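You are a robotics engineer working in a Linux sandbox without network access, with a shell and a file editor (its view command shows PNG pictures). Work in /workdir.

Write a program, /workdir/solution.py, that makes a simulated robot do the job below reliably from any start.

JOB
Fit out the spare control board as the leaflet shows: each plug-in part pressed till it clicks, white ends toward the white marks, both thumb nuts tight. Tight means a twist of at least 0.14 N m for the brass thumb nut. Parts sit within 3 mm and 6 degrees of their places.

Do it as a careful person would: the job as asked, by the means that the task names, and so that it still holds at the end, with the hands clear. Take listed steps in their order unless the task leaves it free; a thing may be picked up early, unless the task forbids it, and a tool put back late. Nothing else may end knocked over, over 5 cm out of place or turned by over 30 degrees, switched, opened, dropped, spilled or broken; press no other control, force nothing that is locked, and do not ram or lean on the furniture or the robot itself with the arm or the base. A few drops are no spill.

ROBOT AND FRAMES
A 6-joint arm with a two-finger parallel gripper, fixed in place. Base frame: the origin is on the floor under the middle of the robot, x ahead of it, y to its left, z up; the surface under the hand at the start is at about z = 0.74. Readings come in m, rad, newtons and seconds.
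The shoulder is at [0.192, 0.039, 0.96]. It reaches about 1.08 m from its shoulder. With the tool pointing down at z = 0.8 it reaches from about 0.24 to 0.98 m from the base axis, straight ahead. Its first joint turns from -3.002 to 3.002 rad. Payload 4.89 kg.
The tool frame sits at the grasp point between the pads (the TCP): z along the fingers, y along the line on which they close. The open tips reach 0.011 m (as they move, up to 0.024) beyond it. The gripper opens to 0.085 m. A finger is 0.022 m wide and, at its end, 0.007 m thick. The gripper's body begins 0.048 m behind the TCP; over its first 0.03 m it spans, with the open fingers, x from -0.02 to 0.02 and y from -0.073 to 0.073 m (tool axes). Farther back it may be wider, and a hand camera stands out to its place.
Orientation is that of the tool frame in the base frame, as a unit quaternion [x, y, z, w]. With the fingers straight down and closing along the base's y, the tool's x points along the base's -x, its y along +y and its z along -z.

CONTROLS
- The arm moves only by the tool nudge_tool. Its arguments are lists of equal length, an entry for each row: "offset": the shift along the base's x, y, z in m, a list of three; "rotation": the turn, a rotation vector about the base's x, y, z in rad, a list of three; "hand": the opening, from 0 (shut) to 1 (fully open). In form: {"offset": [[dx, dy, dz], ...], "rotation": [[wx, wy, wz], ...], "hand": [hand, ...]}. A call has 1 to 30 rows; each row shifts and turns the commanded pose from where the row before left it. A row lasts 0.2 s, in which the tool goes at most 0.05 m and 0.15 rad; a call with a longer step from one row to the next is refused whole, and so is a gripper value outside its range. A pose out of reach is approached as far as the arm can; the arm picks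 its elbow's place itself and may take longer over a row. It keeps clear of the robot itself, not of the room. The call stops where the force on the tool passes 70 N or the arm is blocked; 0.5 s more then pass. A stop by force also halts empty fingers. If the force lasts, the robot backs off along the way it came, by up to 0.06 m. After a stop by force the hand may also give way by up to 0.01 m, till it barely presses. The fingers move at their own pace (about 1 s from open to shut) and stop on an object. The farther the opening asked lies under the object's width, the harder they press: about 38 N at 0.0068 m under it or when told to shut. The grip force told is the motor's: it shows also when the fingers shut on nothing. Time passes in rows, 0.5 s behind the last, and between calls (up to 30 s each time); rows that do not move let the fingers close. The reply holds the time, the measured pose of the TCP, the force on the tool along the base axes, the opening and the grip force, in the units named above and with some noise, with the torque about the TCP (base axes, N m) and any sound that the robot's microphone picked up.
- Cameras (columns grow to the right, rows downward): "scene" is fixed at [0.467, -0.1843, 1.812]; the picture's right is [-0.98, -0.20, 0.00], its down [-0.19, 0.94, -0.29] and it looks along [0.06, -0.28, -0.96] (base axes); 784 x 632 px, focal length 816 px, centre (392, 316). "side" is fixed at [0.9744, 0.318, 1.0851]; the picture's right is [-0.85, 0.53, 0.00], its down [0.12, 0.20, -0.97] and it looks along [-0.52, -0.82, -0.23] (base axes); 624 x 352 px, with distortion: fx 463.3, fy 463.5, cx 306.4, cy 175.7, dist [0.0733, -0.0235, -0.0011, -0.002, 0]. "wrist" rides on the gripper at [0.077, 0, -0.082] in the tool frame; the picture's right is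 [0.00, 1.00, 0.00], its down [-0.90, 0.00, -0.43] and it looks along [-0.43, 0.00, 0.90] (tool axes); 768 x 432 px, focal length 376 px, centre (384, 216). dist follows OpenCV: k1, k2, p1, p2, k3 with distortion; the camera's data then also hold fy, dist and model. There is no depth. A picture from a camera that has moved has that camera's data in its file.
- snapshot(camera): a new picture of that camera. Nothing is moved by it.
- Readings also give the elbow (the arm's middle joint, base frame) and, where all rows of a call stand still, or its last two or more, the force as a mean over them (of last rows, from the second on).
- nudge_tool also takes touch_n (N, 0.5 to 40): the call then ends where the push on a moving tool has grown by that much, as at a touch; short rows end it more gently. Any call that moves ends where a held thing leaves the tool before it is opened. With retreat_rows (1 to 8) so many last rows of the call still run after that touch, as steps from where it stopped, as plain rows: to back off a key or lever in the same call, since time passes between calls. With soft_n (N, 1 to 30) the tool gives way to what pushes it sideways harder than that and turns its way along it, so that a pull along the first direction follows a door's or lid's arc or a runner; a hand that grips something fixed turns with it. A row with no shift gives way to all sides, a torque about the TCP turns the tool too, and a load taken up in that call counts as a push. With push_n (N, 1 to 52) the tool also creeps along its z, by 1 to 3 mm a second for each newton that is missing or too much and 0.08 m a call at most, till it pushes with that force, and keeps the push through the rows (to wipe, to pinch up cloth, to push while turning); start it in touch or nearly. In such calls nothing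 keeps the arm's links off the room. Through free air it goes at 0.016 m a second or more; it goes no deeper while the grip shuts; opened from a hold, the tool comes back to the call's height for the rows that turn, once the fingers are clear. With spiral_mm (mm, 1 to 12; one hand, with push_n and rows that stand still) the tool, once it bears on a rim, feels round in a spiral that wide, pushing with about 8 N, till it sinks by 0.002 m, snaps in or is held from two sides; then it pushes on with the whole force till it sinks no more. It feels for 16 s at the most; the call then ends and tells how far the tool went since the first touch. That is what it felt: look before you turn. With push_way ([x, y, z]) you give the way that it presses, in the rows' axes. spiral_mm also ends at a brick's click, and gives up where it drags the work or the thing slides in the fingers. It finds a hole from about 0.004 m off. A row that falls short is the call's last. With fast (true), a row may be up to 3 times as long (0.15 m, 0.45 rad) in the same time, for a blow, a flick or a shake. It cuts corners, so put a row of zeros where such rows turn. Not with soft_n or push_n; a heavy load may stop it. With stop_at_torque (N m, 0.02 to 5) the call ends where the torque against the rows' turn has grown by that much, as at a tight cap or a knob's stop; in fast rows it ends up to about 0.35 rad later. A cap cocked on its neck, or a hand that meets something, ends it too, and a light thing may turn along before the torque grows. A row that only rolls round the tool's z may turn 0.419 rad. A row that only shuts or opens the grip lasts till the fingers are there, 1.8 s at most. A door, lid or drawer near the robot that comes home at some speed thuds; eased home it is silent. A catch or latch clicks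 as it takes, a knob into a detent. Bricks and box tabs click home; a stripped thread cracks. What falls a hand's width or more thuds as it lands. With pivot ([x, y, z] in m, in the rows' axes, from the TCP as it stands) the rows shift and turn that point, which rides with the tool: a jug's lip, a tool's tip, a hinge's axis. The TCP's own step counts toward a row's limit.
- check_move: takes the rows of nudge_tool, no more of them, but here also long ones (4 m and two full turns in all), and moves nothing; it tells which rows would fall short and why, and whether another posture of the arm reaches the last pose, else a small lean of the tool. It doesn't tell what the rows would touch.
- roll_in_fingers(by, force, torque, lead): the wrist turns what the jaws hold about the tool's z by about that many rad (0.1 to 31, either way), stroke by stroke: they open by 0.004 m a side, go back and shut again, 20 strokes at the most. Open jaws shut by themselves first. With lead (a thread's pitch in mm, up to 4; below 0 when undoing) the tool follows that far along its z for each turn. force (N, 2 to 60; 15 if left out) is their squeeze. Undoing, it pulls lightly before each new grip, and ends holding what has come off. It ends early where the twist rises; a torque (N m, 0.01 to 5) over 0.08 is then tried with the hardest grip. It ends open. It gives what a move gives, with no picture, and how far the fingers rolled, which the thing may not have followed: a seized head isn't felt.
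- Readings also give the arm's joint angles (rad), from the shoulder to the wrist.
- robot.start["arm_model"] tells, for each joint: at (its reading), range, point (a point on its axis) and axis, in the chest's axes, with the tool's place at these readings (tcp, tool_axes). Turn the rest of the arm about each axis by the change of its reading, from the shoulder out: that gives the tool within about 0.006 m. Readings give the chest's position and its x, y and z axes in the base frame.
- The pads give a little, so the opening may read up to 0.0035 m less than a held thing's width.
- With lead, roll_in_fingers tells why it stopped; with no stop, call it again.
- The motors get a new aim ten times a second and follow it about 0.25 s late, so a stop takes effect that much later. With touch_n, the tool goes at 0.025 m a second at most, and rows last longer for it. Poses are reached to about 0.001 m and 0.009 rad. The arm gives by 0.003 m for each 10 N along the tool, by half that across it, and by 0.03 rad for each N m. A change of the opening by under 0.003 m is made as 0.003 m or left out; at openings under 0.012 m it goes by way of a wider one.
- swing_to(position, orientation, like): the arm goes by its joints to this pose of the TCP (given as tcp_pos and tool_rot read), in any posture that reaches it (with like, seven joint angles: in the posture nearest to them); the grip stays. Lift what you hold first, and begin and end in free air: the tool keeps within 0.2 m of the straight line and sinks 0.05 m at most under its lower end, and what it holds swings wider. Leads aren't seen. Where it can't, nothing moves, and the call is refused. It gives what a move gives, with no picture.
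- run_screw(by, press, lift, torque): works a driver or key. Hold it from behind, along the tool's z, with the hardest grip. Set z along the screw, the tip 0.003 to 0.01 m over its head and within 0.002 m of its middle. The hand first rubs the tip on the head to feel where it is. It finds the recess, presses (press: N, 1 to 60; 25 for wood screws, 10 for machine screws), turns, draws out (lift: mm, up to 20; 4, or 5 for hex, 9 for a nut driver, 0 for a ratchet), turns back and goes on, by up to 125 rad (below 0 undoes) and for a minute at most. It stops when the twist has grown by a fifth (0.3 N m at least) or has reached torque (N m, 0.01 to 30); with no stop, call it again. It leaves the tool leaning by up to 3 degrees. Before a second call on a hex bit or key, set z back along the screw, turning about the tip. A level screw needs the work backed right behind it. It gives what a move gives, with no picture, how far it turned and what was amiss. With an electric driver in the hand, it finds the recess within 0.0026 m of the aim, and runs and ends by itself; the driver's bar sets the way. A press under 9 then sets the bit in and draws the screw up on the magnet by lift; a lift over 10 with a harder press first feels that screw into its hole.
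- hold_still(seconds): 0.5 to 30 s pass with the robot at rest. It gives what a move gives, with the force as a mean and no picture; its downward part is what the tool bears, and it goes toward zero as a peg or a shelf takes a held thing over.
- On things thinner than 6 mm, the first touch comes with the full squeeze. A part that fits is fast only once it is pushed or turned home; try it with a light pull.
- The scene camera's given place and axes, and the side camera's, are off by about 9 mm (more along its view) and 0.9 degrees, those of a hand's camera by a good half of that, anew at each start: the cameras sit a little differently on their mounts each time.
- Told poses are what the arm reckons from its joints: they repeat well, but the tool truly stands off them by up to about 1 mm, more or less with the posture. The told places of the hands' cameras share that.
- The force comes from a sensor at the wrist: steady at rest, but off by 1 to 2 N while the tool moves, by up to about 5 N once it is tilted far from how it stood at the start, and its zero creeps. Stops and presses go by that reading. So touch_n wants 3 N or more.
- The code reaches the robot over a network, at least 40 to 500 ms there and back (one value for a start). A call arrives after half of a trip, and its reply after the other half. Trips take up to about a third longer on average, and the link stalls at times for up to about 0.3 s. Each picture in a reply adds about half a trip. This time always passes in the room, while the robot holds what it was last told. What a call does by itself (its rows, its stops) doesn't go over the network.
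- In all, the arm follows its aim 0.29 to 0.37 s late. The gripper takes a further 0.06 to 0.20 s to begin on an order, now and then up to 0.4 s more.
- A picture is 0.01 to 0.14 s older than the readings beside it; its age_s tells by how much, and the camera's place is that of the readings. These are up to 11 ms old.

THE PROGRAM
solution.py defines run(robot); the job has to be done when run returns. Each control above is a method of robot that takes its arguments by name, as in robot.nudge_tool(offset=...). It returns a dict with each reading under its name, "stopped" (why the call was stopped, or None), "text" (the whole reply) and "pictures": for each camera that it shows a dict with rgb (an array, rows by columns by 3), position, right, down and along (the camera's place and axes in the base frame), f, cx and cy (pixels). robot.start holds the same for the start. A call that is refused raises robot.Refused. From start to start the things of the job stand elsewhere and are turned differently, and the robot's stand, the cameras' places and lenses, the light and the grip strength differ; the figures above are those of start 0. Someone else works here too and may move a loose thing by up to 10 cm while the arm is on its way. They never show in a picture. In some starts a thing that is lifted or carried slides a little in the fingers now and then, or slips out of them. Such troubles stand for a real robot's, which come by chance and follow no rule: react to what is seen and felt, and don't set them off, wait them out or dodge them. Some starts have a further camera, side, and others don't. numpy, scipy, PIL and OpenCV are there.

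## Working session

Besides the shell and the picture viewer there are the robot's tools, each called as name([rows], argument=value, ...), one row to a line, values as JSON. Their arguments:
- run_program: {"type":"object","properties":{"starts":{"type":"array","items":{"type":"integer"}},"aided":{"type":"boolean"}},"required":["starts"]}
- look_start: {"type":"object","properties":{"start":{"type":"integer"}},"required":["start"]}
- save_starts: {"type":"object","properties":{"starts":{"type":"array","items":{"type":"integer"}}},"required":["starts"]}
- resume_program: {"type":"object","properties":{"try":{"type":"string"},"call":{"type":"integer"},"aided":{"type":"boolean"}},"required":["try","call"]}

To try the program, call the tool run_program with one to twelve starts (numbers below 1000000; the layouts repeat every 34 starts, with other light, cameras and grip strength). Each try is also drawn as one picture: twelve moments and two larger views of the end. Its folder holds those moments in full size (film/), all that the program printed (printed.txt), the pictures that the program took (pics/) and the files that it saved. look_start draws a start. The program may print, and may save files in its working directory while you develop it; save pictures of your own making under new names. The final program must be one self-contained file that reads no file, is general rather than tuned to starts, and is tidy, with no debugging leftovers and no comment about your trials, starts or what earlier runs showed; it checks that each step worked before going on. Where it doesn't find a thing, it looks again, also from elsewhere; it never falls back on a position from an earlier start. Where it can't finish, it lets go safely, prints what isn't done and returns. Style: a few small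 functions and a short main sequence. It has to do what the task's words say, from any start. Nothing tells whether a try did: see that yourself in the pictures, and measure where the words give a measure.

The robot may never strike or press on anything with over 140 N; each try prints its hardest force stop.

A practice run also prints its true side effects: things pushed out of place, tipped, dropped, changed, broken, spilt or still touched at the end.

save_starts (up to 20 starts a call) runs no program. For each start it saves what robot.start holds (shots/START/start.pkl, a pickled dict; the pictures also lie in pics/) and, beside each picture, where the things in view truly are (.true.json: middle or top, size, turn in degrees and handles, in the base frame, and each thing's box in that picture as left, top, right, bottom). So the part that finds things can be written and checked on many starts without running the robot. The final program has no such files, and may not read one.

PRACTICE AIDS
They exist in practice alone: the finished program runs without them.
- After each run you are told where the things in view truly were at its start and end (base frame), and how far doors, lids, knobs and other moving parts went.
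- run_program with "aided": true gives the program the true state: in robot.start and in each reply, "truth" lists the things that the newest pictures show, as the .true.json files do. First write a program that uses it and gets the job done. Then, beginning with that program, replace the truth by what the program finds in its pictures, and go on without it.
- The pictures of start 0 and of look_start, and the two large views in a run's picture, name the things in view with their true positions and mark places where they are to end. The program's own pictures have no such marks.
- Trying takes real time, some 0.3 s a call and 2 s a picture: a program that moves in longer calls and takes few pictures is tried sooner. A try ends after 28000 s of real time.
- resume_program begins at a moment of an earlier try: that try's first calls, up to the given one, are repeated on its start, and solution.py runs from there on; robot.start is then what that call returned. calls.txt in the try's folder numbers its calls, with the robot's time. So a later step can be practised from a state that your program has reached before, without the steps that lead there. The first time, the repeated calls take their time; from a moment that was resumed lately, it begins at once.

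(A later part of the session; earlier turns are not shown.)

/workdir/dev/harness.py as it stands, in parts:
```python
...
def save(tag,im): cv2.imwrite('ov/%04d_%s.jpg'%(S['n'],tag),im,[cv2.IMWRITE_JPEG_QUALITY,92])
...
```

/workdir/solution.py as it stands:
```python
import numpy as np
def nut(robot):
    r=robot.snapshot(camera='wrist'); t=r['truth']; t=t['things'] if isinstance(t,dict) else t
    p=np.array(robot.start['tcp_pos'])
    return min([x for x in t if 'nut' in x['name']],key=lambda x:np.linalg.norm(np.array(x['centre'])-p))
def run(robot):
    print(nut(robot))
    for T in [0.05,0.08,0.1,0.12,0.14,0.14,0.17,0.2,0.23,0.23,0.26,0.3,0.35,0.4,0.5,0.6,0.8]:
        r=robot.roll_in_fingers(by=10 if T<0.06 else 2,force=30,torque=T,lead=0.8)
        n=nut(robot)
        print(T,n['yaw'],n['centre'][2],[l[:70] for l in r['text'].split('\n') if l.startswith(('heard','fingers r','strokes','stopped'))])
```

resume_program(try="038_start173", call=787, aided=true)

```text
start 173: the program ran to its end; ended at 2429 s after 35 calls; force stops 0; side effects: none; picture: runs/041_start173/film.png
truly, at the start (base frame, m): vented hood middle [0.687, 0.04, 0.767], turned 24.0 degrees; stepper driver middle [0.66, 0.48, 0.757], turned 70.0 degrees; stepper driver middle [0.511, 0.36, 0.748], turned -5.0 degrees; stepper driver middle [0.424, 0.599, 0.748], turned 40.0 degrees; stepper driver middle [0.761, 0.353, 0.748], turned -112.0 degrees; processor module middle [0.809, 0.706, 0.748], turned -32.0 degrees; orange relay middle [0.767, 0.484, 0.748], turned 102.0 degrees; orange relay middle [0.435, 0.45, 0.748], turned 122.0 degrees; red fuse middle [0.483, 0.315, 0.742], turned -6.0 degrees; blue fuse middle [0.534, 0.29, 0.742], turned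 6.0 degrees; yellow fuse middle [0.61, 0.202, 0.748], turned -90.0 degrees; brass thumb nut middle [0.518, 0.231, 0.747], turned 2.0 degrees; brass thumb nut middle [0.593, 0.329, 0.759], turned -112.0 degrees; fuse and hood holder middle [0.675, 0.066, 0.756], turned -66.0 degrees; bar towel middle [0.793, -0.162, 0.76], its own corners [[0.753, -0.045, 0.741], [0.835, -0.122, 0.741], [0.787, -0.251, 0.741], [0.676, -0.198, 0.743]], 27% lying open
truly, at the end (base frame, m): vented hood middle [0.699, 0.34, 0.789], turned 90.0 degrees; stepper driver middle [0.699, 0.321, 0.768], turned -89.0 degrees; stepper driver middle [0.699, 0.397, 0.768], turned -90.0 degrees; stepper driver middle [0.699, 0.283, 0.768], turned -90.0 degrees; stepper driver middle [0.699, 0.359, 0.768], turned -91.0 degrees; processor module middle [0.623, 0.42, 0.763], turned -90.0 degrees; orange relay middle [0.623, 0.361, 0.77], turned 90.0 degrees; orange relay middle [0.623, 0.322, 0.769], turned 90.0 degrees; red fuse middle [0.623, 0.284, 0.764], turned -90.0 degrees; blue fuse middle [0.623, 0.257, 0.764], turned -90.0 degrees; yellow fuse middle [0.623, 0.23, 0.764], turned -90.0 degrees; brass thumb nut middle [0.699, 0.245, 0.803], turned -124.0 degrees; brass thumb nut middle [0.699, 0.435, 0.803], turned -109.0 degrees; fuse and hood holder middle [0.675, 0.066, 0.756], turned -66.0 degrees; control board leaflet middle [0.897, 0.424, 0.873], turned -89.0 degrees; module holder middle [0.652, 0.58, 0.747], turned -90.0 degrees
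truly, parts that move: light switch rocker turns from -7 (shut) to 7 (open) degrees: 7 at the start, 7 to 7 on the way, 7 at the end
{'name': 'brass thumb nut', 'centre': [0.699, 0.245, 0.804], 'size': [0.022, 0.022, 0.014], 'yaw': -95.0, 'tilt': 0, 'foot_top_z': [0.797, 0.811]}
0.05 -86.0 0.803 ['fingers rolled: 5.306', 'strokes: 4', 'stopped: the twist at the wrist rose to the torque asked for']
0.08 -91.0 0.803 ['fingers rolled: 0.017', 'strokes: 2', 'stopped: the twist at the wrist rose to the torque asked for']
0.1 -96.0 0.803 ['fingers rolled: 0.0', 'strokes: 2', 'stopped: the twist at the wrist rose to the torque asked for']
0.12 -100.0 0.803 ['fingers rolled: 0.017', 'strokes: 2', 'stopped: the twist at the wrist rose to the torque asked for']
0.14 -103.0 0.803 ['fingers rolled: 0.0', 'strokes: 2', 'stopped: the twist at the wrist rose to the torque asked for']
0.14 -104.0 0.803 ['fingers rolled: 0.0', 'strokes: 2', 'stopped: the twist at the wrist rose to the torque asked for']
0.17 -108.0 0.803 ['fingers rolled: 0.017', 'strokes: 2', 'stopped: the twist at the wrist rose to the torque asked for']
0.2 -113.0 0.803 ['fingers rolled: 0.0', 'strokes: 2', 'stopped: the twist at the wrist rose to the torque asked for']
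0.23 -117.0 0.803 ['fingers rolled: 0.0', 'strokes: 2', 'stopped: the twist at the wrist rose to the torque asked for']
0.23 -118.0 0.803 ['fingers rolled: 0.0', 'strokes: 2', 'stopped: the twist at the wrist rose to the torque asked for']
0.26 -118.0 0.803 ['fingers rolled: 0.454', 'strokes: 2', 'stopped: the twist at the wrist rose to the torque asked for']
0.3 -119.0 0.803 ['fingers rolled: 2.007', 'strokes: 2']
0.35 -120.0 0.803 ['fingers rolled: 2.007', 'strokes: 2']
0.4 -121.0 0.803 ['fingers rolled: 2.007', 'strokes: 2']
0.5 -122.0 0.803 ['fingers rolled: 2.007', 'strokes: 2']
0.6 -123.0 0.803 ['fingers rolled: 2.007', 'strokes: 3']
0.8 -124.0 0.803 ['fingers rolled: 2.007', 'strokes: 3']
```

```bash
cd /workdir && cp dev/final_038.py solution.py && md5sum solution.py && cat src/?_*.py | md5sum
```

```text
096dfd5a604ec250f94143015a614efb  solution.py
096dfd5a604ec250f94143015a614efb  -
```

run_program(starts=[205,206,208,209,210,223,224,226,230,232])

```text
start 205: the program ran to its end; ended at 2044 s after 837 calls; force stops 0; side effects: none; picture: runs/042_start205/film.png
truly, at the start (base frame, m): vented hood middle [0.798, -0.478, 0.767], turned 0.0 degrees; stepper driver middle [0.925, -0.028, 0.748], turned 63.0 degrees; stepper driver middle [0.856, 0.227, 0.748], turned -104.0 degrees; stepper driver middle [0.936, -0.144, 0.748], turned -151.0 degrees; stepper driver middle [0.696, -0.008, 0.748], turned -161.0 degrees; processor module middle [0.628, -0.04, 0.748], turned 123.0 degrees; orange relay middle [0.913, 0.175, 0.748], turned -39.0 degrees; orange relay middle [0.768, 0.182, 0.748], turned -61.0 degrees; red fuse middle [0.925, -0.198, 0.742], turned -167.0 degrees; blue fuse middle [0.588, -0.16, 0.742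], turned -166.0 degrees; yellow fuse middle [0.669, -0.142, 0.742], turned -1.0 degrees; brass thumb nut middle [0.642, -0.406, 0.747], turned 149.0 degrees; brass thumb nut middle [0.688, -0.3, 0.747], turned 54.0 degrees
truly, at the end (base frame, m): vented hood middle [0.849, -0.16, 0.789], turned -90.0 degrees; stepper driver middle [0.849, -0.179, 0.768], turned -89.0 degrees; stepper driver middle [0.849, -0.216, 0.768], turned -89.0 degrees; stepper driver middle [0.849, -0.141, 0.768], turned -89.0 degrees; stepper driver middle [0.849, -0.103, 0.768], turned -89.0 degrees; processor module middle [0.773, -0.08, 0.763], turned -90.0 degrees; orange relay middle [0.773, -0.177, 0.769], turned 90.0 degrees; orange relay middle [0.773, -0.138, 0.769], turned -89.0 degrees; red fuse middle [0.773, -0.216, 0.764], turned -90.0 degrees; blue fuse middle [0.773, -0.243, 0.764], turned -89.0 degrees; yellow fuse middle [0.773, -0.27, 0.764], turned -89.0 degrees; brass thumb nut middle [0.849, -0.255, 0.803], turned 84.0 degrees; brass thumb nut middle [0.849, -0.065, 0.803], turned -24.0 degrees; fuse and hood holder middle [0.798, -0.449, 0.756], turned -90.0 degrees; control board leaflet middle [1.078, -0.099, 0.873], turned -89.0 degrees; module holder middle [0.802, 0.08, 0.747], turned -90.0 degrees
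truly, parts that move: light switch rocker turns from -7 (shut) to 7 (open) degrees: 7 at the start, 7 to 7 on the way, 7 at the end
processor: it was lost on the way
relay: it did not click
relay: it was lost on the way
The board is fitted out.

start 206: the program ran to its end; ended at 1856 s after 749 calls; force stops 0; side effects: none; picture: runs/042_start206/film.png
truly, at the start (base frame, m): vented hood middle [0.602, 0.065, 0.767], turned 3.0 degrees; stepper driver middle [0.768, 0.633, 0.748], turned 150.0 degrees; stepper driver middle [0.75, 0.578, 0.748], turned 24.0 degrees; stepper driver middle [0.71, 0.373, 0.75], turned 31.0 degrees; stepper driver middle [0.354, 0.462, 0.748], turned 171.0 degrees; processor module middle [0.557, 0.74, 0.748], turned -179.0 degrees; orange relay middle [0.365, 0.355, 0.748], turned -171.0 degrees; orange relay middle [0.734, 0.515, 0.748], turned -115.0 degrees; red fuse middle [0.546, 0.215, 0.742], turned 3.0 degrees; blue fuse middle [0.413, 0.495, 0.742], turned -125.0 degrees; yellow fuse middle [0.747, 0.35, 0.742], turned 153.0 degrees; brass thumb nut middle [0.74, 0.296, 0.747], turned -38.0 degrees; brass thumb nut middle [0.597, 0.408, 0.759], turned -48.0 degrees; fuse and hood holder middle [0.601, 0.094, 0.756], turned -87.0 degrees; bar towel middle [0.743, -0.112, 0.76], its own corners [[0.703, 0.005, 0.741], [0.785, -0.071, 0.741], [0.737, -0.201, 0.741], [0.626, -0.148, 0.743]], 27% lying open
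truly, at the end (base frame, m): vented hood middle [0.649, 0.39, 0.789], turned -90.0 degrees; stepper driver middle [0.649, 0.333, 0.768], turned -90.0 degrees; stepper driver middle [0.649, 0.371, 0.768], turned -90.0 degrees; stepper driver middle [0.649, 0.409, 0.768], turned -90.0 degrees; stepper driver middle [0.649, 0.447, 0.768], turned -90.0 degrees; processor module middle [0.573, 0.47, 0.764], turned -90.0 degrees; orange relay middle [0.573, 0.372, 0.769], turned 90.0 degrees; orange relay middle [0.573, 0.412, 0.769], turned 90.0 degrees; red fuse middle [0.573, 0.334, 0.764], turned -90.0 degrees; blue fuse middle [0.573, 0.307, 0.764], turned -90.0 degrees; yellow fuse middle [0.573, 0.28, 0.764], turned -90.0 degrees; brass thumb nut middle [0.649, 0.485, 0.803], turned -95.0 degrees; brass thumb nut middle [0.649, 0.295, 0.803], turned -22.0 degrees; control board leaflet middle [0.876, 0.39, 0.873], turned -90.0 degrees; fuse and hood holder middle [0.601, 0.094, 0.756], turned -87.0 degrees; module holder middle [0.602, 0.63, 0.747], turned -90.0 degrees
truly, parts that move: light switch rocker turns from -7 (shut) to 7 (open) degrees: 7 at the start, 7 to 7 on the way, 7 at the end
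The board is fitted out.

start 208: the program ran to its end; ended at 1867 s after 721 calls; force stops 0; side effects: none; picture: runs/042_start208/film.png
truly, at the start (base frame, m): vented hood middle [0.564, 0.017, 0.767], turned -3.0 degrees; stepper driver middle [0.43, 0.39, 0.748], turned -67.0 degrees; stepper driver middle [0.615, 0.516, 0.751], turned 84.0 degrees; stepper driver middle [0.483, 0.462, 0.748], turned 152.0 degrees; stepper driver middle [0.79, 0.508, 0.748], turned -1.0 degrees; processor module middle [0.407, 0.593, 0.748], turned -93.0 degrees; orange relay middle [0.601, 0.697, 0.748], turned 75.0 degrees; orange relay middle [0.364, 0.399, 0.748], turned -132.0 degrees; red fuse middle [0.505, 0.256, 0.742], turned -169.0 degrees; blue fuse middle [0.56, 0.164, 0.742], turned 171.0 degrees; yellow fuse middle [0.514, 0.17, 0.742], turned -29.0 degrees; brass thumb nut middle [0.452, 0.307, 0.747], turned -75.0 degrees; brass thumb nut middle [0.443, 0.158, 0.747], turned -61.0 degrees; module holder middle [0.602, 0.58, 0.747], turned -90.0 degrees
truly, at the end (base frame, m): vented hood middle [0.649, 0.34, 0.789], turned -90.0 degrees; stepper driver middle [0.649, 0.397, 0.768], turned -90.0 degrees; stepper driver middle [0.649, 0.359, 0.768], turned -90.0 degrees; stepper driver middle [0.649, 0.321, 0.768], turned -90.0 degrees; stepper driver middle [0.649, 0.283, 0.768], turned -90.0 degrees; processor module middle [0.573, 0.42, 0.764], turned -90.0 degrees; orange relay middle [0.572, 0.322, 0.769], turned -90.0 degrees; orange relay middle [0.573, 0.362, 0.769], turned 90.0 degrees; red fuse middle [0.573, 0.284, 0.764], turned -90.0 degrees; blue fuse middle [0.573, 0.257, 0.764], turned -90.0 degrees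; yellow fuse middle [0.573, 0.23, 0.764], turned -90.0 degrees; brass thumb nut middle [0.649, 0.435, 0.803], turned 52.0 degrees; brass thumb nut middle [0.649, 0.245, 0.803], turned 82.0 degrees; control board leaflet middle [0.863, 0.256, 0.873], turned -95.0 degrees; fuse and hood holder middle [0.566, 0.046, 0.756], turned -93.0 degrees; module holder middle [0.602, 0.58, 0.747], turned -90.0 degrees
truly, parts that move: light switch rocker turns from -7 (shut) to 7 (open) degrees: 7 at the start, 7 to 7 on the way, 7 at the end
The board is fitted out.

start 209: the program ran to its end; ended at 2434 s after 896 calls; force stops 0; side effects: none; picture: runs/042_start209/film.png
truly, at the start (base frame, m): vented hood middle [0.686, 0.054, 0.767], turned -6.0 degrees; stepper driver middle [0.904, 0.55, 0.748], turned 91.0 degrees; stepper driver middle [0.612, 0.509, 0.748], turned -170.0 degrees; stepper driver middle [0.536, 0.416, 0.748], turned 34.0 degrees; stepper driver middle [0.768, 0.678, 0.748], turned 100.0 degrees; processor module middle [0.62, 0.379, 0.748], turned 93.0 degrees; orange relay middle [0.71, 0.686, 0.748], turned -155.0 degrees; orange relay middle [0.556, 0.629, 0.748], turned -99.0 degrees; red fuse middle [0.901, 0.385, 0.742], turned -25.0 degrees; blue fuse middle [0.854, 0.405, 0.742], turned -167.0 degrees; yellow fuse middle [0.873, 0.21, 0.742], turned -122.0 degrees; brass thumb nut middle [0.896, 0.123, 0.747], turned -79.0 degrees; brass thumb nut middle [0.627, 0.324, 0.747], turned -113.0 degrees; fuse and hood holder middle [0.689, 0.083, 0.756], turned -96.0 degrees; bar towel middle [0.893, -0.162, 0.76], its own corners [[0.853, -0.045, 0.741], [0.935, -0.121, 0.741], [0.887, -0.251, 0.741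], [0.776, -0.198, 0.743]], 27% lying open
truly, at the end (base frame, m): vented hood middle [0.798, 0.341, 0.789], turned -90.0 degrees; stepper driver middle [0.799, 0.283, 0.768], turned -90.0 degrees; stepper driver middle [0.799, 0.397, 0.768], turned -90.0 degrees; stepper driver middle [0.799, 0.359, 0.768], turned -90.0 degrees; stepper driver middle [0.799, 0.321, 0.768], turned -90.0 degrees; processor module middle [0.723, 0.42, 0.763], turned -90.0 degrees; orange relay middle [0.723, 0.362, 0.769], turned -90.0 degrees; orange relay middle [0.722, 0.322, 0.769], turned -90.0 degrees; red fuse middle [0.723, 0.284, 0.764], turned -90.0 degrees; blue fuse middle [0.723, 0.257, 0.764], turned 90.0 degrees; yellow fuse middle [0.723, 0.23, 0.764], turned -90.0 degrees; brass thumb nut middle [0.799, 0.245, 0.803], turned -166.0 degrees; brass thumb nut middle [0.799, 0.435, 0.803], turned 105.0 degrees; fuse and hood holder middle [0.689, 0.083, 0.756], turned -96.0 degrees; control board leaflet middle [1.034, 0.382, 0.873], turned -90.0 degrees; bar towel middle [0.893, -0.162, 0.76], its own corners [[0.853, -0.045, 0.741], [0.935, -0.121, 0.741], [0.887, -0.251, 0.741], [0.776, -0.198, 0.743]], 27% lying open
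stepper driver: it was lost on the way
stepper driver: it has slid in the fingers
relay: it was lost on the way
blue fuse: it was lost on the way
The board is fitted out.

start 210: the program ran to its end; ended at 2106 s after 760 calls; force stops 0; side effects: none; picture: runs/042_start210/film.png
truly, at the start (base frame, m): vented hood middle [0.787, -0.119, 0.767], turned 5.0 degrees; stepper driver middle [0.612, 0.298, 0.748], turned 50.0 degrees; stepper driver middle [0.543, 0.415, 0.748], turned -111.0 degrees; stepper driver middle [0.855, 0.234, 0.752], turned -1.0 degrees; stepper driver middle [0.634, 0.152, 0.748], turned 29.0 degrees; processor module middle [0.728, 0.573, 0.748], turned -55.0 degrees; orange relay middle [0.58, 0.249, 0.748], turned -28.0 degrees; orange relay middle [0.563, 0.315, 0.748], turned 86.0 degrees; red fuse middle [0.496, 0.132, 0.742], turned -67.0 degrees; blue fuse middle [0.831, 0.018, 0.742], turned 80.0 degrees; yellow fuse middle [0.941, -0.012, 0.742], turned 34.0 degrees; brass thumb nut middle [0.705, 0.192, 0.759], turned -36.0 degrees; brass thumb nut middle [0.59, -0.081, 0.747], turned -60.0 degrees; fuse and hood holder middle [0.785, -0.09, 0.756], turned -85.0 degrees
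truly, at the end (base frame, m): vented hood middle [0.8, 0.19, 0.789], turned -90.0 degrees; stepper driver middle [0.799, 0.171, 0.768], turned -90.0 degrees; stepper driver middle [0.799, 0.133, 0.768], turned -91.0 degrees; stepper driver middle [0.799, 0.209, 0.768], turned -90.0 degrees; stepper driver middle [0.799, 0.247, 0.768], turned -90.0 degrees; processor module middle [0.723, 0.27, 0.763], turned -89.0 degrees; orange relay middle [0.723, 0.212, 0.769], turned 90.0 degrees; orange relay middle [0.723, 0.172, 0.769], turned -90.0 degrees; red fuse middle [0.723, 0.134, 0.764], turned -90.0 degrees; blue fuse middle [0.723, 0.107, 0.764], turned -90.0 degrees; yellow fuse middle [0.723, 0.08, 0.764], turned -90.0 degrees; brass thumb nut middle [0.799, 0.285, 0.803], turned 31.0 degrees; brass thumb nut middle [0.799, 0.095, 0.803], turned 95.0 degrees; control board leaflet middle [0.999, 0.25, 0.873], turned -93.0 degrees; fuse and hood holder middle [0.785, -0.09, 0.756], turned -85.0 degrees; module holder middle [0.752, 0.43, 0.747], turned -90.0 degrees
truly, parts that move: light switch rocker turns from -7 (shut) to 7 (open) degrees: 7 at the start, 7 to 7 on the way, 7 at the end
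thumb nut: it did not come up
stepper driver: it was lost on the way
stepper driver: it was lost on the way
thumb nut: it was lost on the way
The board is fitted out.

start 223: the program ran to its end; ended at 1930 s after 785 calls; force stops 0; side effects: none; picture: runs/042_start223/film.png
truly, at the start (base frame, m): vented hood middle [0.63, 0.019, 0.767], turned -3.0 degrees; stepper driver middle [0.427, 0.463, 0.748], turned 30.0 degrees; stepper driver middle [0.441, 0.342, 0.748], turned -72.0 degrees; stepper driver middle [0.445, 0.252, 0.748], turned -92.0 degrees; stepper driver middle [0.576, 0.445, 0.753], turned 78.0 degrees; processor module middle [0.438, 0.601, 0.748], turned 26.0 degrees; orange relay middle [0.726, 0.43, 0.748], turned -150.0 degrees; orange relay middle [0.367, 0.476, 0.748], turned -73.0 degrees; red fuse middle [0.489, 0.256, 0.742], turned 116.0 degrees; blue fuse middle [0.706, 0.169, 0.742], turned -94.0 degrees; yellow fuse middle [0.487, 0.189, 0.742], turned 4.0 degrees; brass thumb nut middle [0.614, 0.245, 0.759], turned -149.0 degrees; brass thumb nut middle [0.695, 0.117, 0.751], turned -32.0 degrees; module holder middle [0.602, 0.53, 0.747], turned -90.0 degrees
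truly, at the end (base frame, m): vented hood middle [0.649, 0.291, 0.789], turned 90.0 degrees; stepper driver middle [0.649, 0.347, 0.768], turned -90.0 degrees; stepper driver middle [0.649, 0.271, 0.768], turned -90.0 degrees; stepper driver middle [0.649, 0.233, 0.768], turned -90.0 degrees; stepper driver middle [0.649, 0.309, 0.768], turned -90.0 degrees; processor module middle [0.573, 0.37, 0.764], turned -89.0 degrees; orange relay middle [0.573, 0.312, 0.769], turned 90.0 degrees; orange relay middle [0.573, 0.272, 0.769], turned 91.0 degrees; red fuse middle [0.573, 0.234, 0.764], turned -90.0 degrees; blue fuse middle [0.573, 0.207, 0.764], turned -90.0 degrees; yellow fuse middle [0.573, 0.18, 0.764], turned -90.0 degrees; brass thumb nut middle [0.649, 0.195, 0.803], turned 167.0 degrees; brass thumb nut middle [0.649, 0.385, 0.803], turned -86.0 degrees; fuse and hood holder middle [0.632, 0.048, 0.756], turned -93.0 degrees; control board leaflet middle [0.876, 0.29, 0.873], turned -90.0 degrees; module holder middle [0.602, 0.53, 0.747], turned -90.0 degrees
truly, parts that move: light switch rocker turns from -7 (shut) to 7 (open) degrees: 7 at the start, 7 to 7 on the way, 7 at the end
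stepper driver: it has slid in the fingers
processor: it was lost on the way
blue fuse: the jaws did not close on it squarely
The board is fitted out.

start 224: the program ran to its end; ended at 1974 s after 799 calls; force stops 0; side effects: none; picture: runs/042_start224/film.png
truly, at the start (base frame, m): vented hood middle [0.605, 0.02, 0.767], turned 1.0 degrees; stepper driver middle [0.401, 0.546, 0.748], turned 27.0 degrees; stepper driver middle [0.732, 0.302, 0.748], turned -59.0 degrees; stepper driver middle [0.738, 0.369, 0.748], turned 140.0 degrees; stepper driver middle [0.71, 0.418, 0.748], turned 50.0 degrees; processor module middle [0.593, 0.658, 0.748], turned 21.0 degrees; orange relay middle [0.407, 0.462, 0.748], turned -24.0 degrees; orange relay middle [0.748, 0.507, 0.748], turned -98.0 degrees; red fuse middle [0.726, 0.156, 0.742], turned 63.0 degrees; blue fuse middle [0.687, 0.153, 0.751], turned -90.0 degrees; yellow fuse middle [0.628, 0.15, 0.748], turned -86.0 degrees; brass thumb nut middle [0.543, 0.217, 0.759], turned -23.0 degrees; brass thumb nut middle [0.582, -0.043, 0.747], turned 66.0 degrees; fuse and hood holder middle [0.605, 0.049, 0.756], turned -89.0 degrees; bar towel middle [0.743, -0.212, 0.76], its own corners [[0.703, -0.095, 0.741], [0.785, -0.172, 0.741], [0.737, -0.301, 0.741], [0.626, -0.248, 0.743]], 27% lying open; control board leaflet middle [0.879, 0.304, 0.873], turned -91.0 degrees
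truly, at the end (base frame, m): vented hood middle [0.649, 0.29, 0.789], turned 90.0 degrees; stepper driver middle [0.649, 0.347, 0.768], turned -90.0 degrees; stepper driver middle [0.649, 0.271, 0.768], turned -90.0 degrees; stepper driver middle [0.649, 0.309, 0.768], turned -90.0 degrees; stepper driver middle [0.649, 0.233, 0.768], turned -90.0 degrees; processor module middle [0.573, 0.37, 0.763], turned -90.0 degrees; orange relay middle [0.573, 0.312, 0.769], turned 90.0 degrees; orange relay middle [0.573, 0.272, 0.769], turned 90.0 degrees; red fuse middle [0.573, 0.234, 0.764], turned -90.0 degrees; blue fuse middle [0.573, 0.207, 0.764], turned -90.0 degrees; yellow fuse middle [0.573, 0.18, 0.764], turned -90.0 degrees; brass thumb nut middle [0.649, 0.385, 0.803], turned -13.0 degrees; brass thumb nut middle [0.649, 0.195, 0.803], turned -141.0 degrees; fuse and hood holder middle [0.605, 0.049, 0.756], turned -89.0 degrees; control board leaflet middle [0.879, 0.304, 0.873], turned -91.0 degrees; module holder middle [0.602, 0.53, 0.747], turned -90.0 degrees
stepper driver: it was lost on the way
red fuse: it was lost on the way
The board is fitted out.

start 226: the program ran to its end; ended at 2109 s after 734 calls; force stops 0; side effects: none; picture: runs/042_start226/film.png
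truly, at the start (base frame, m): vented hood middle [0.481, 0.053, 0.767], turned -17.0 degrees; stepper driver middle [0.843, 0.543, 0.748], turned -147.0 degrees; stepper driver middle [0.426, 0.36, 0.748], turned -112.0 degrees; stepper driver middle [0.661, 0.639, 0.748], turned -109.0 degrees; stepper driver middle [0.514, 0.441, 0.748], turned 158.0 degrees; processor module middle [0.339, 0.462, 0.748], turned -37.0 degrees; orange relay middle [0.413, 0.275, 0.748], turned 75.0 degrees; orange relay middle [0.732, 0.423, 0.748], turned 109.0 degrees; red fuse middle [0.735, 0.222, 0.742], turned -169.0 degrees; blue fuse middle [0.437, -0.056, 0.742], turned 32.0 degrees; yellow fuse middle [0.74, 0.179, 0.742], turned -80.0 degrees; brass thumb nut middle [0.633, 0.327, 0.762], turned -140.0 degrees; brass thumb nut middle [0.41, 0.22, 0.747], turned 170.0 degrees; module holder middle [0.602, 0.53, 0.747], turned -90.0 degrees
truly, at the end (base frame, m): vented hood middle [0.649, 0.289, 0.789], turned 90.0 degrees; stepper driver middle [0.649, 0.271, 0.768], turned -90.0 degrees; stepper driver middle [0.649, 0.309, 0.768], turned -90.0 degrees; stepper driver middle [0.649, 0.233, 0.768], turned -89.0 degrees; stepper driver middle [0.649, 0.347, 0.768], turned -90.0 degrees; processor module middle [0.573, 0.37, 0.763], turned -90.0 degrees; orange relay middle [0.573, 0.272, 0.769], turned 90.0 degrees; orange relay middle [0.573, 0.312, 0.769], turned -90.0 degrees; red fuse middle [0.573, 0.234, 0.764], turned -90.0 degrees; blue fuse middle [0.573, 0.207, 0.764], turned -90.0 degrees; yellow fuse middle [0.573, 0.18, 0.764], turned -90.0 degrees; brass thumb nut middle [0.649, 0.195, 0.803], turned -72.0 degrees; brass thumb nut middle [0.649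, 0.385, 0.803], turned -3.0 degrees; fuse and hood holder middle [0.489, 0.081, 0.756], turned -107.0 degrees; control board leaflet middle [0.876, 0.29, 0.873], turned -90.0 degrees; bar towel middle [0.743, -0.212, 0.76], its own corners [[0.703, -0.095, 0.741], [0.785, -0.172, 0.741], [0.737, -0.301, 0.741], [0.626, -0.248, 0.743]], 27% lying open
truly, parts that move: light switch rocker turns from -7 (shut) to 7 (open) degrees: 7 at the start, 7 to 7 on the way, 7 at the end
The board is fitted out.

start 230: the program ran to its end; ended at 1621 s after 641 calls; force stops 0; side effects: none; picture: runs/042_start230/film.png
truly, at the start (base frame, m): vented hood middle [0.569, 0.032, 0.767], turned 0.0 degrees; stepper driver middle [0.449, 0.315, 0.748], turned -122.0 degrees; stepper driver middle [0.622, 0.698, 0.748], turned -75.0 degrees; stepper driver middle [0.473, 0.466, 0.748], turned 48.0 degrees; stepper driver middle [0.721, 0.386, 0.748], turned 53.0 degrees; processor module middle [0.595, 0.507, 0.748], turned 108.0 degrees; orange relay middle [0.402, 0.627, 0.748], turned 168.0 degrees; orange relay middle [0.769, 0.654, 0.748], turned 44.0 degrees; red fuse middle [0.443, 0.364, 0.742], turned -151.0 degrees; blue fuse middle [0.719, 0.238, 0.742], turned 92.0 degrees; yellow fuse middle [0.555, 0.2, 0.749], turned -96.0 degrees; brass thumb nut middle [0.491, 0.228, 0.747], turned -4.0 degrees; brass thumb nut middle [0.708, 0.288, 0.747], turned -8.0 degrees; fuse and hood holder middle [0.569, 0.061, 0.756], turned -90.0 degrees
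truly, at the end (base frame, m): vented hood middle [0.649, 0.34, 0.789], turned -90.0 degrees; stepper driver middle [0.649, 0.321, 0.768], turned -90.0 degrees; stepper driver middle [0.649, 0.283, 0.768], turned -90.0 degrees; stepper driver middle [0.649, 0.359, 0.768], turned -90.0 degrees; stepper driver middle [0.649, 0.397, 0.768], turned -90.0 degrees; processor module middle [0.573, 0.42, 0.763], turned -90.0 degrees; orange relay middle [0.573, 0.362, 0.769], turned -90.0 degrees; orange relay middle [0.573, 0.322, 0.769], turned 90.0 degrees; red fuse middle [0.573, 0.284, 0.764], turned -90.0 degrees; blue fuse middle [0.573, 0.257, 0.764], turned -91.0 degrees; yellow fuse middle [0.573, 0.23, 0.764], turned -90.0 degrees; brass thumb nut middle [0.649, 0.245, 0.803], turned 93.0 degrees; brass thumb nut middle [0.649, 0.435, 0.803], turned -168.0 degrees; control board leaflet middle [0.858, 0.361, 0.873], turned -91.0 degrees; fuse and hood holder middle [0.569, 0.061, 0.756], turned -90.0 degrees; module holder middle [0.602, 0.58, 0.747], turned -90.0 degrees
truly, parts that move: light switch rocker turns from -7 (shut) to 7 (open) degrees: 7 at the start, 7 to 7 on the way, 7 at the end
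The board is fitted out.

start 232: the program ran to its end; ended at 1737 s after 679 calls; force stops 0; side effects: none; picture: runs/042_start232/film.png
truly, at the start (base frame, m): vented hood middle [0.602, 0.068, 0.767], turned -17.0 degrees; stepper driver middle [0.55, 0.748, 0.748], turned -146.0 degrees; stepper driver middle [0.398, 0.36, 0.748], turned -122.0 degrees; stepper driver middle [0.7, 0.723, 0.748], turned 109.0 degrees; stepper driver middle [0.453, 0.436, 0.748], turned 10.0 degrees; processor module middle [0.363, 0.535, 0.748], turned 101.0 degrees; orange relay middle [0.641, 0.734, 0.748], turned 173.0 degrees; orange relay middle [0.426, 0.692, 0.748], turned -99.0 degrees; red fuse middle [0.504, 0.281, 0.742], turned 157.0 degrees; blue fuse middle [0.446, 0.155, 0.742], turned -178.0 degrees; yellow fuse middle [0.49, 0.481, 0.742], turned 90.0 degrees; brass thumb nut middle [0.459, 0.227, 0.747], turned 155.0 degrees; brass thumb nut middle [0.719, 0.287, 0.747], turned 109.0 degrees
truly, at the end (base frame, m): vented hood middle [0.649, 0.34, 0.789], turned -90.0 degrees; stepper driver middle [0.649, 0.283, 0.768], turned -90.0 degrees; stepper driver middle [0.649, 0.397, 0.768], turned -90.0 degrees; stepper driver middle [0.649, 0.321, 0.768], turned -91.0 degrees; stepper driver middle [0.649, 0.359, 0.768], turned -90.0 degrees; processor module middle [0.573, 0.42, 0.764], turned -90.0 degrees; orange relay middle [0.573, 0.322, 0.769], turned 90.0 degrees; orange relay middle [0.573, 0.362, 0.769], turned -90.0 degrees; red fuse middle [0.573, 0.284, 0.764], turned -90.0 degrees; blue fuse middle [0.573, 0.257, 0.764], turned -90.0 degrees; yellow fuse middle [0.573, 0.23, 0.764], turned -90.0 degrees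; brass thumb nut middle [0.649, 0.245, 0.803], turned 22.0 degrees; brass thumb nut middle [0.649, 0.435, 0.803], turned 169.0 degrees; fuse and hood holder middle [0.611, 0.095, 0.756], turned -107.0 degrees; control board leaflet middle [0.859, 0.352, 0.873], turned -90.0 degrees; module holder middle [0.602, 0.58, 0.747], turned -90.0 degrees
truly, parts that move: light switch rocker turns from -7 (shut) to 7 (open) degrees: 7 at the start, 7 to 7 on the way, 7 at the end
red fuse: the jaws did not close on it squarely
red fuse: the jaws did not close on it squarely
red fuse: the jaws did not close on it squarely
The board is fitted out.
```

```bash
cd /workdir && md5sum solution.py runs/042_start232/solution.py runs/038_start170/solution.py
for d in runs/042_start*; do echo -n "$d: "; grep "roll_in" $d/calls.txt | awk '{printf "%s ",$1}'; echo; done
echo; cat runs/038_start*/printed.txt runs/042_start*/printed.txt | sed 's/^[a-z ]*: //' | sort | uniq -c | sort -rn
echo tries with losses: $(grep -l "lost on the way" runs/038_start*/printed.txt runs/042_start*/printed.txt | wc -l)
python3 - <<'E'
import glob
from PIL import Image, ImageDraw
ds=sorted(glob.glob('/workdir/runs/042_start*'))
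W,H=420,340
sheet=Image.new('RGB',(W*4,H*3))
for i,d in enumerate(ds):
    im=Image.open(sorted(glob.glob(d+'/film/*.png'))[-1]).convert('RGB').resize((W,H),Image.LANCZOS)
    ImageDraw.Draw(im).text((4,4),d[-3:],fill=(255,255,0))
    sheet.paste(im,(i%4*W,i//4*H))
sheet.save('/workdir/tmp/ends_042.png')
E
```

```text
096dfd5a604ec250f94143015a614efb  solution.py
096dfd5a604ec250f94143015a614efb  runs/042_start232/solution.py
096dfd5a604ec250f94143015a614efb  runs/038_start170/solution.py
runs/042_start205: 799 800 801 825 826 827 
runs/042_start206: 708 709 710 737 738 739 
runs/042_start208: 682 683 684 709 710 711 
runs/042_start209: 856 857 858 882 883 884 885 
runs/042_start210: 670 671 672 747 748 749 750 
runs/042_start223: 746 747 748 773 774 775 
runs/042_start224: 760 761 762 787 788 789 
runs/042_start226: 695 696 697 698 722 723 724 
runs/042_start230: 601 602 603 629 630 631 
runs/042_start232: 640 641 642 667 668 669 

     27 it was lost on the way
     20 The board is fitted out.
      7 the jaws did not close on it squarely
      3 it has slid in the fingers
      3 it did not come up
      2 it caught on a stud
      1 the fingers met something
      1 it is not on the stud
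      1 it does not lie where it did
      1 it did not click
tries with losses: 10
```

View /workdir/runs/042_start232/film.png

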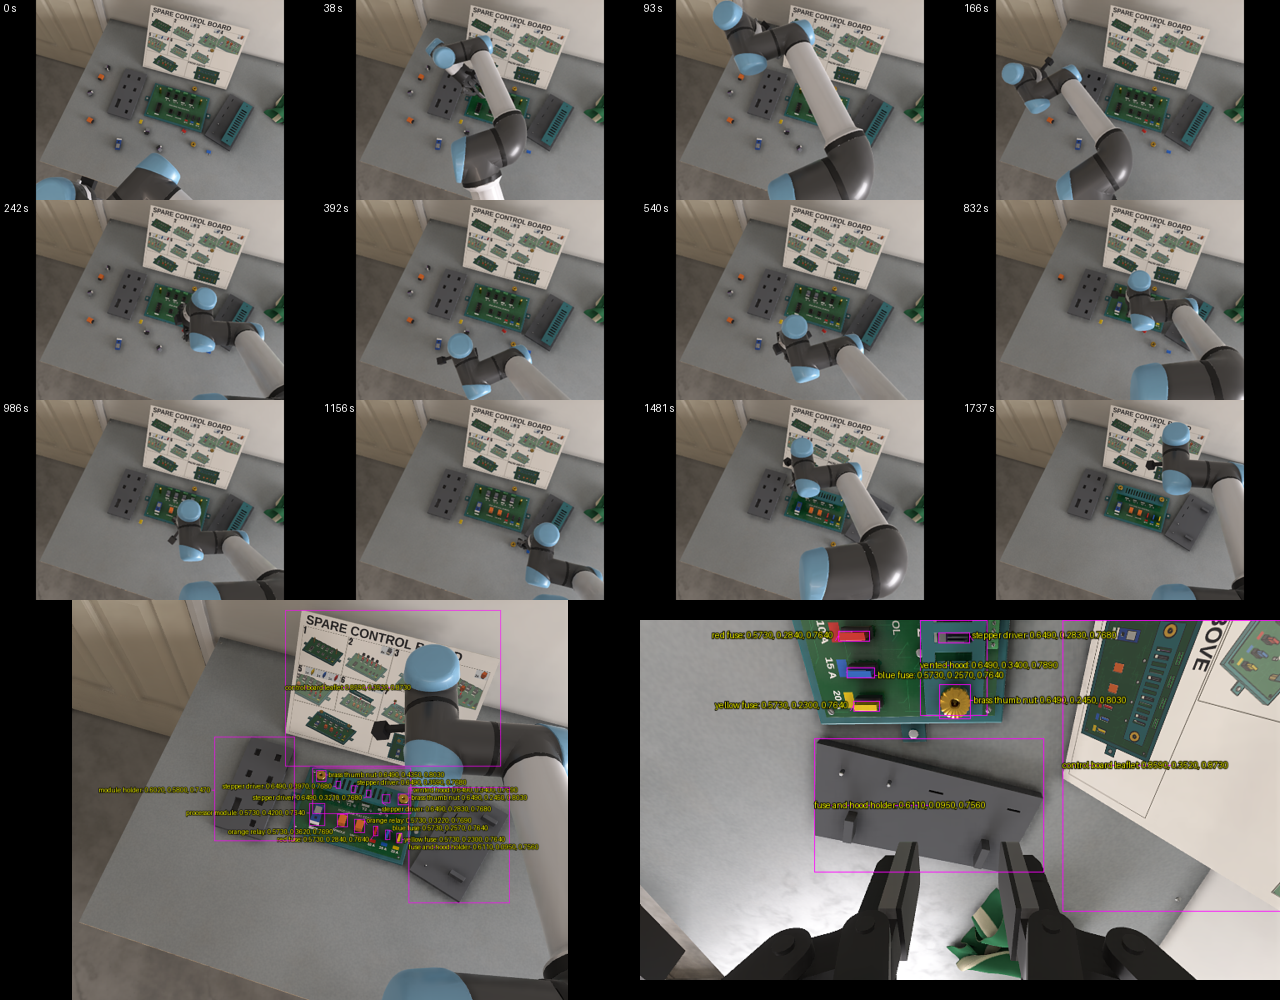

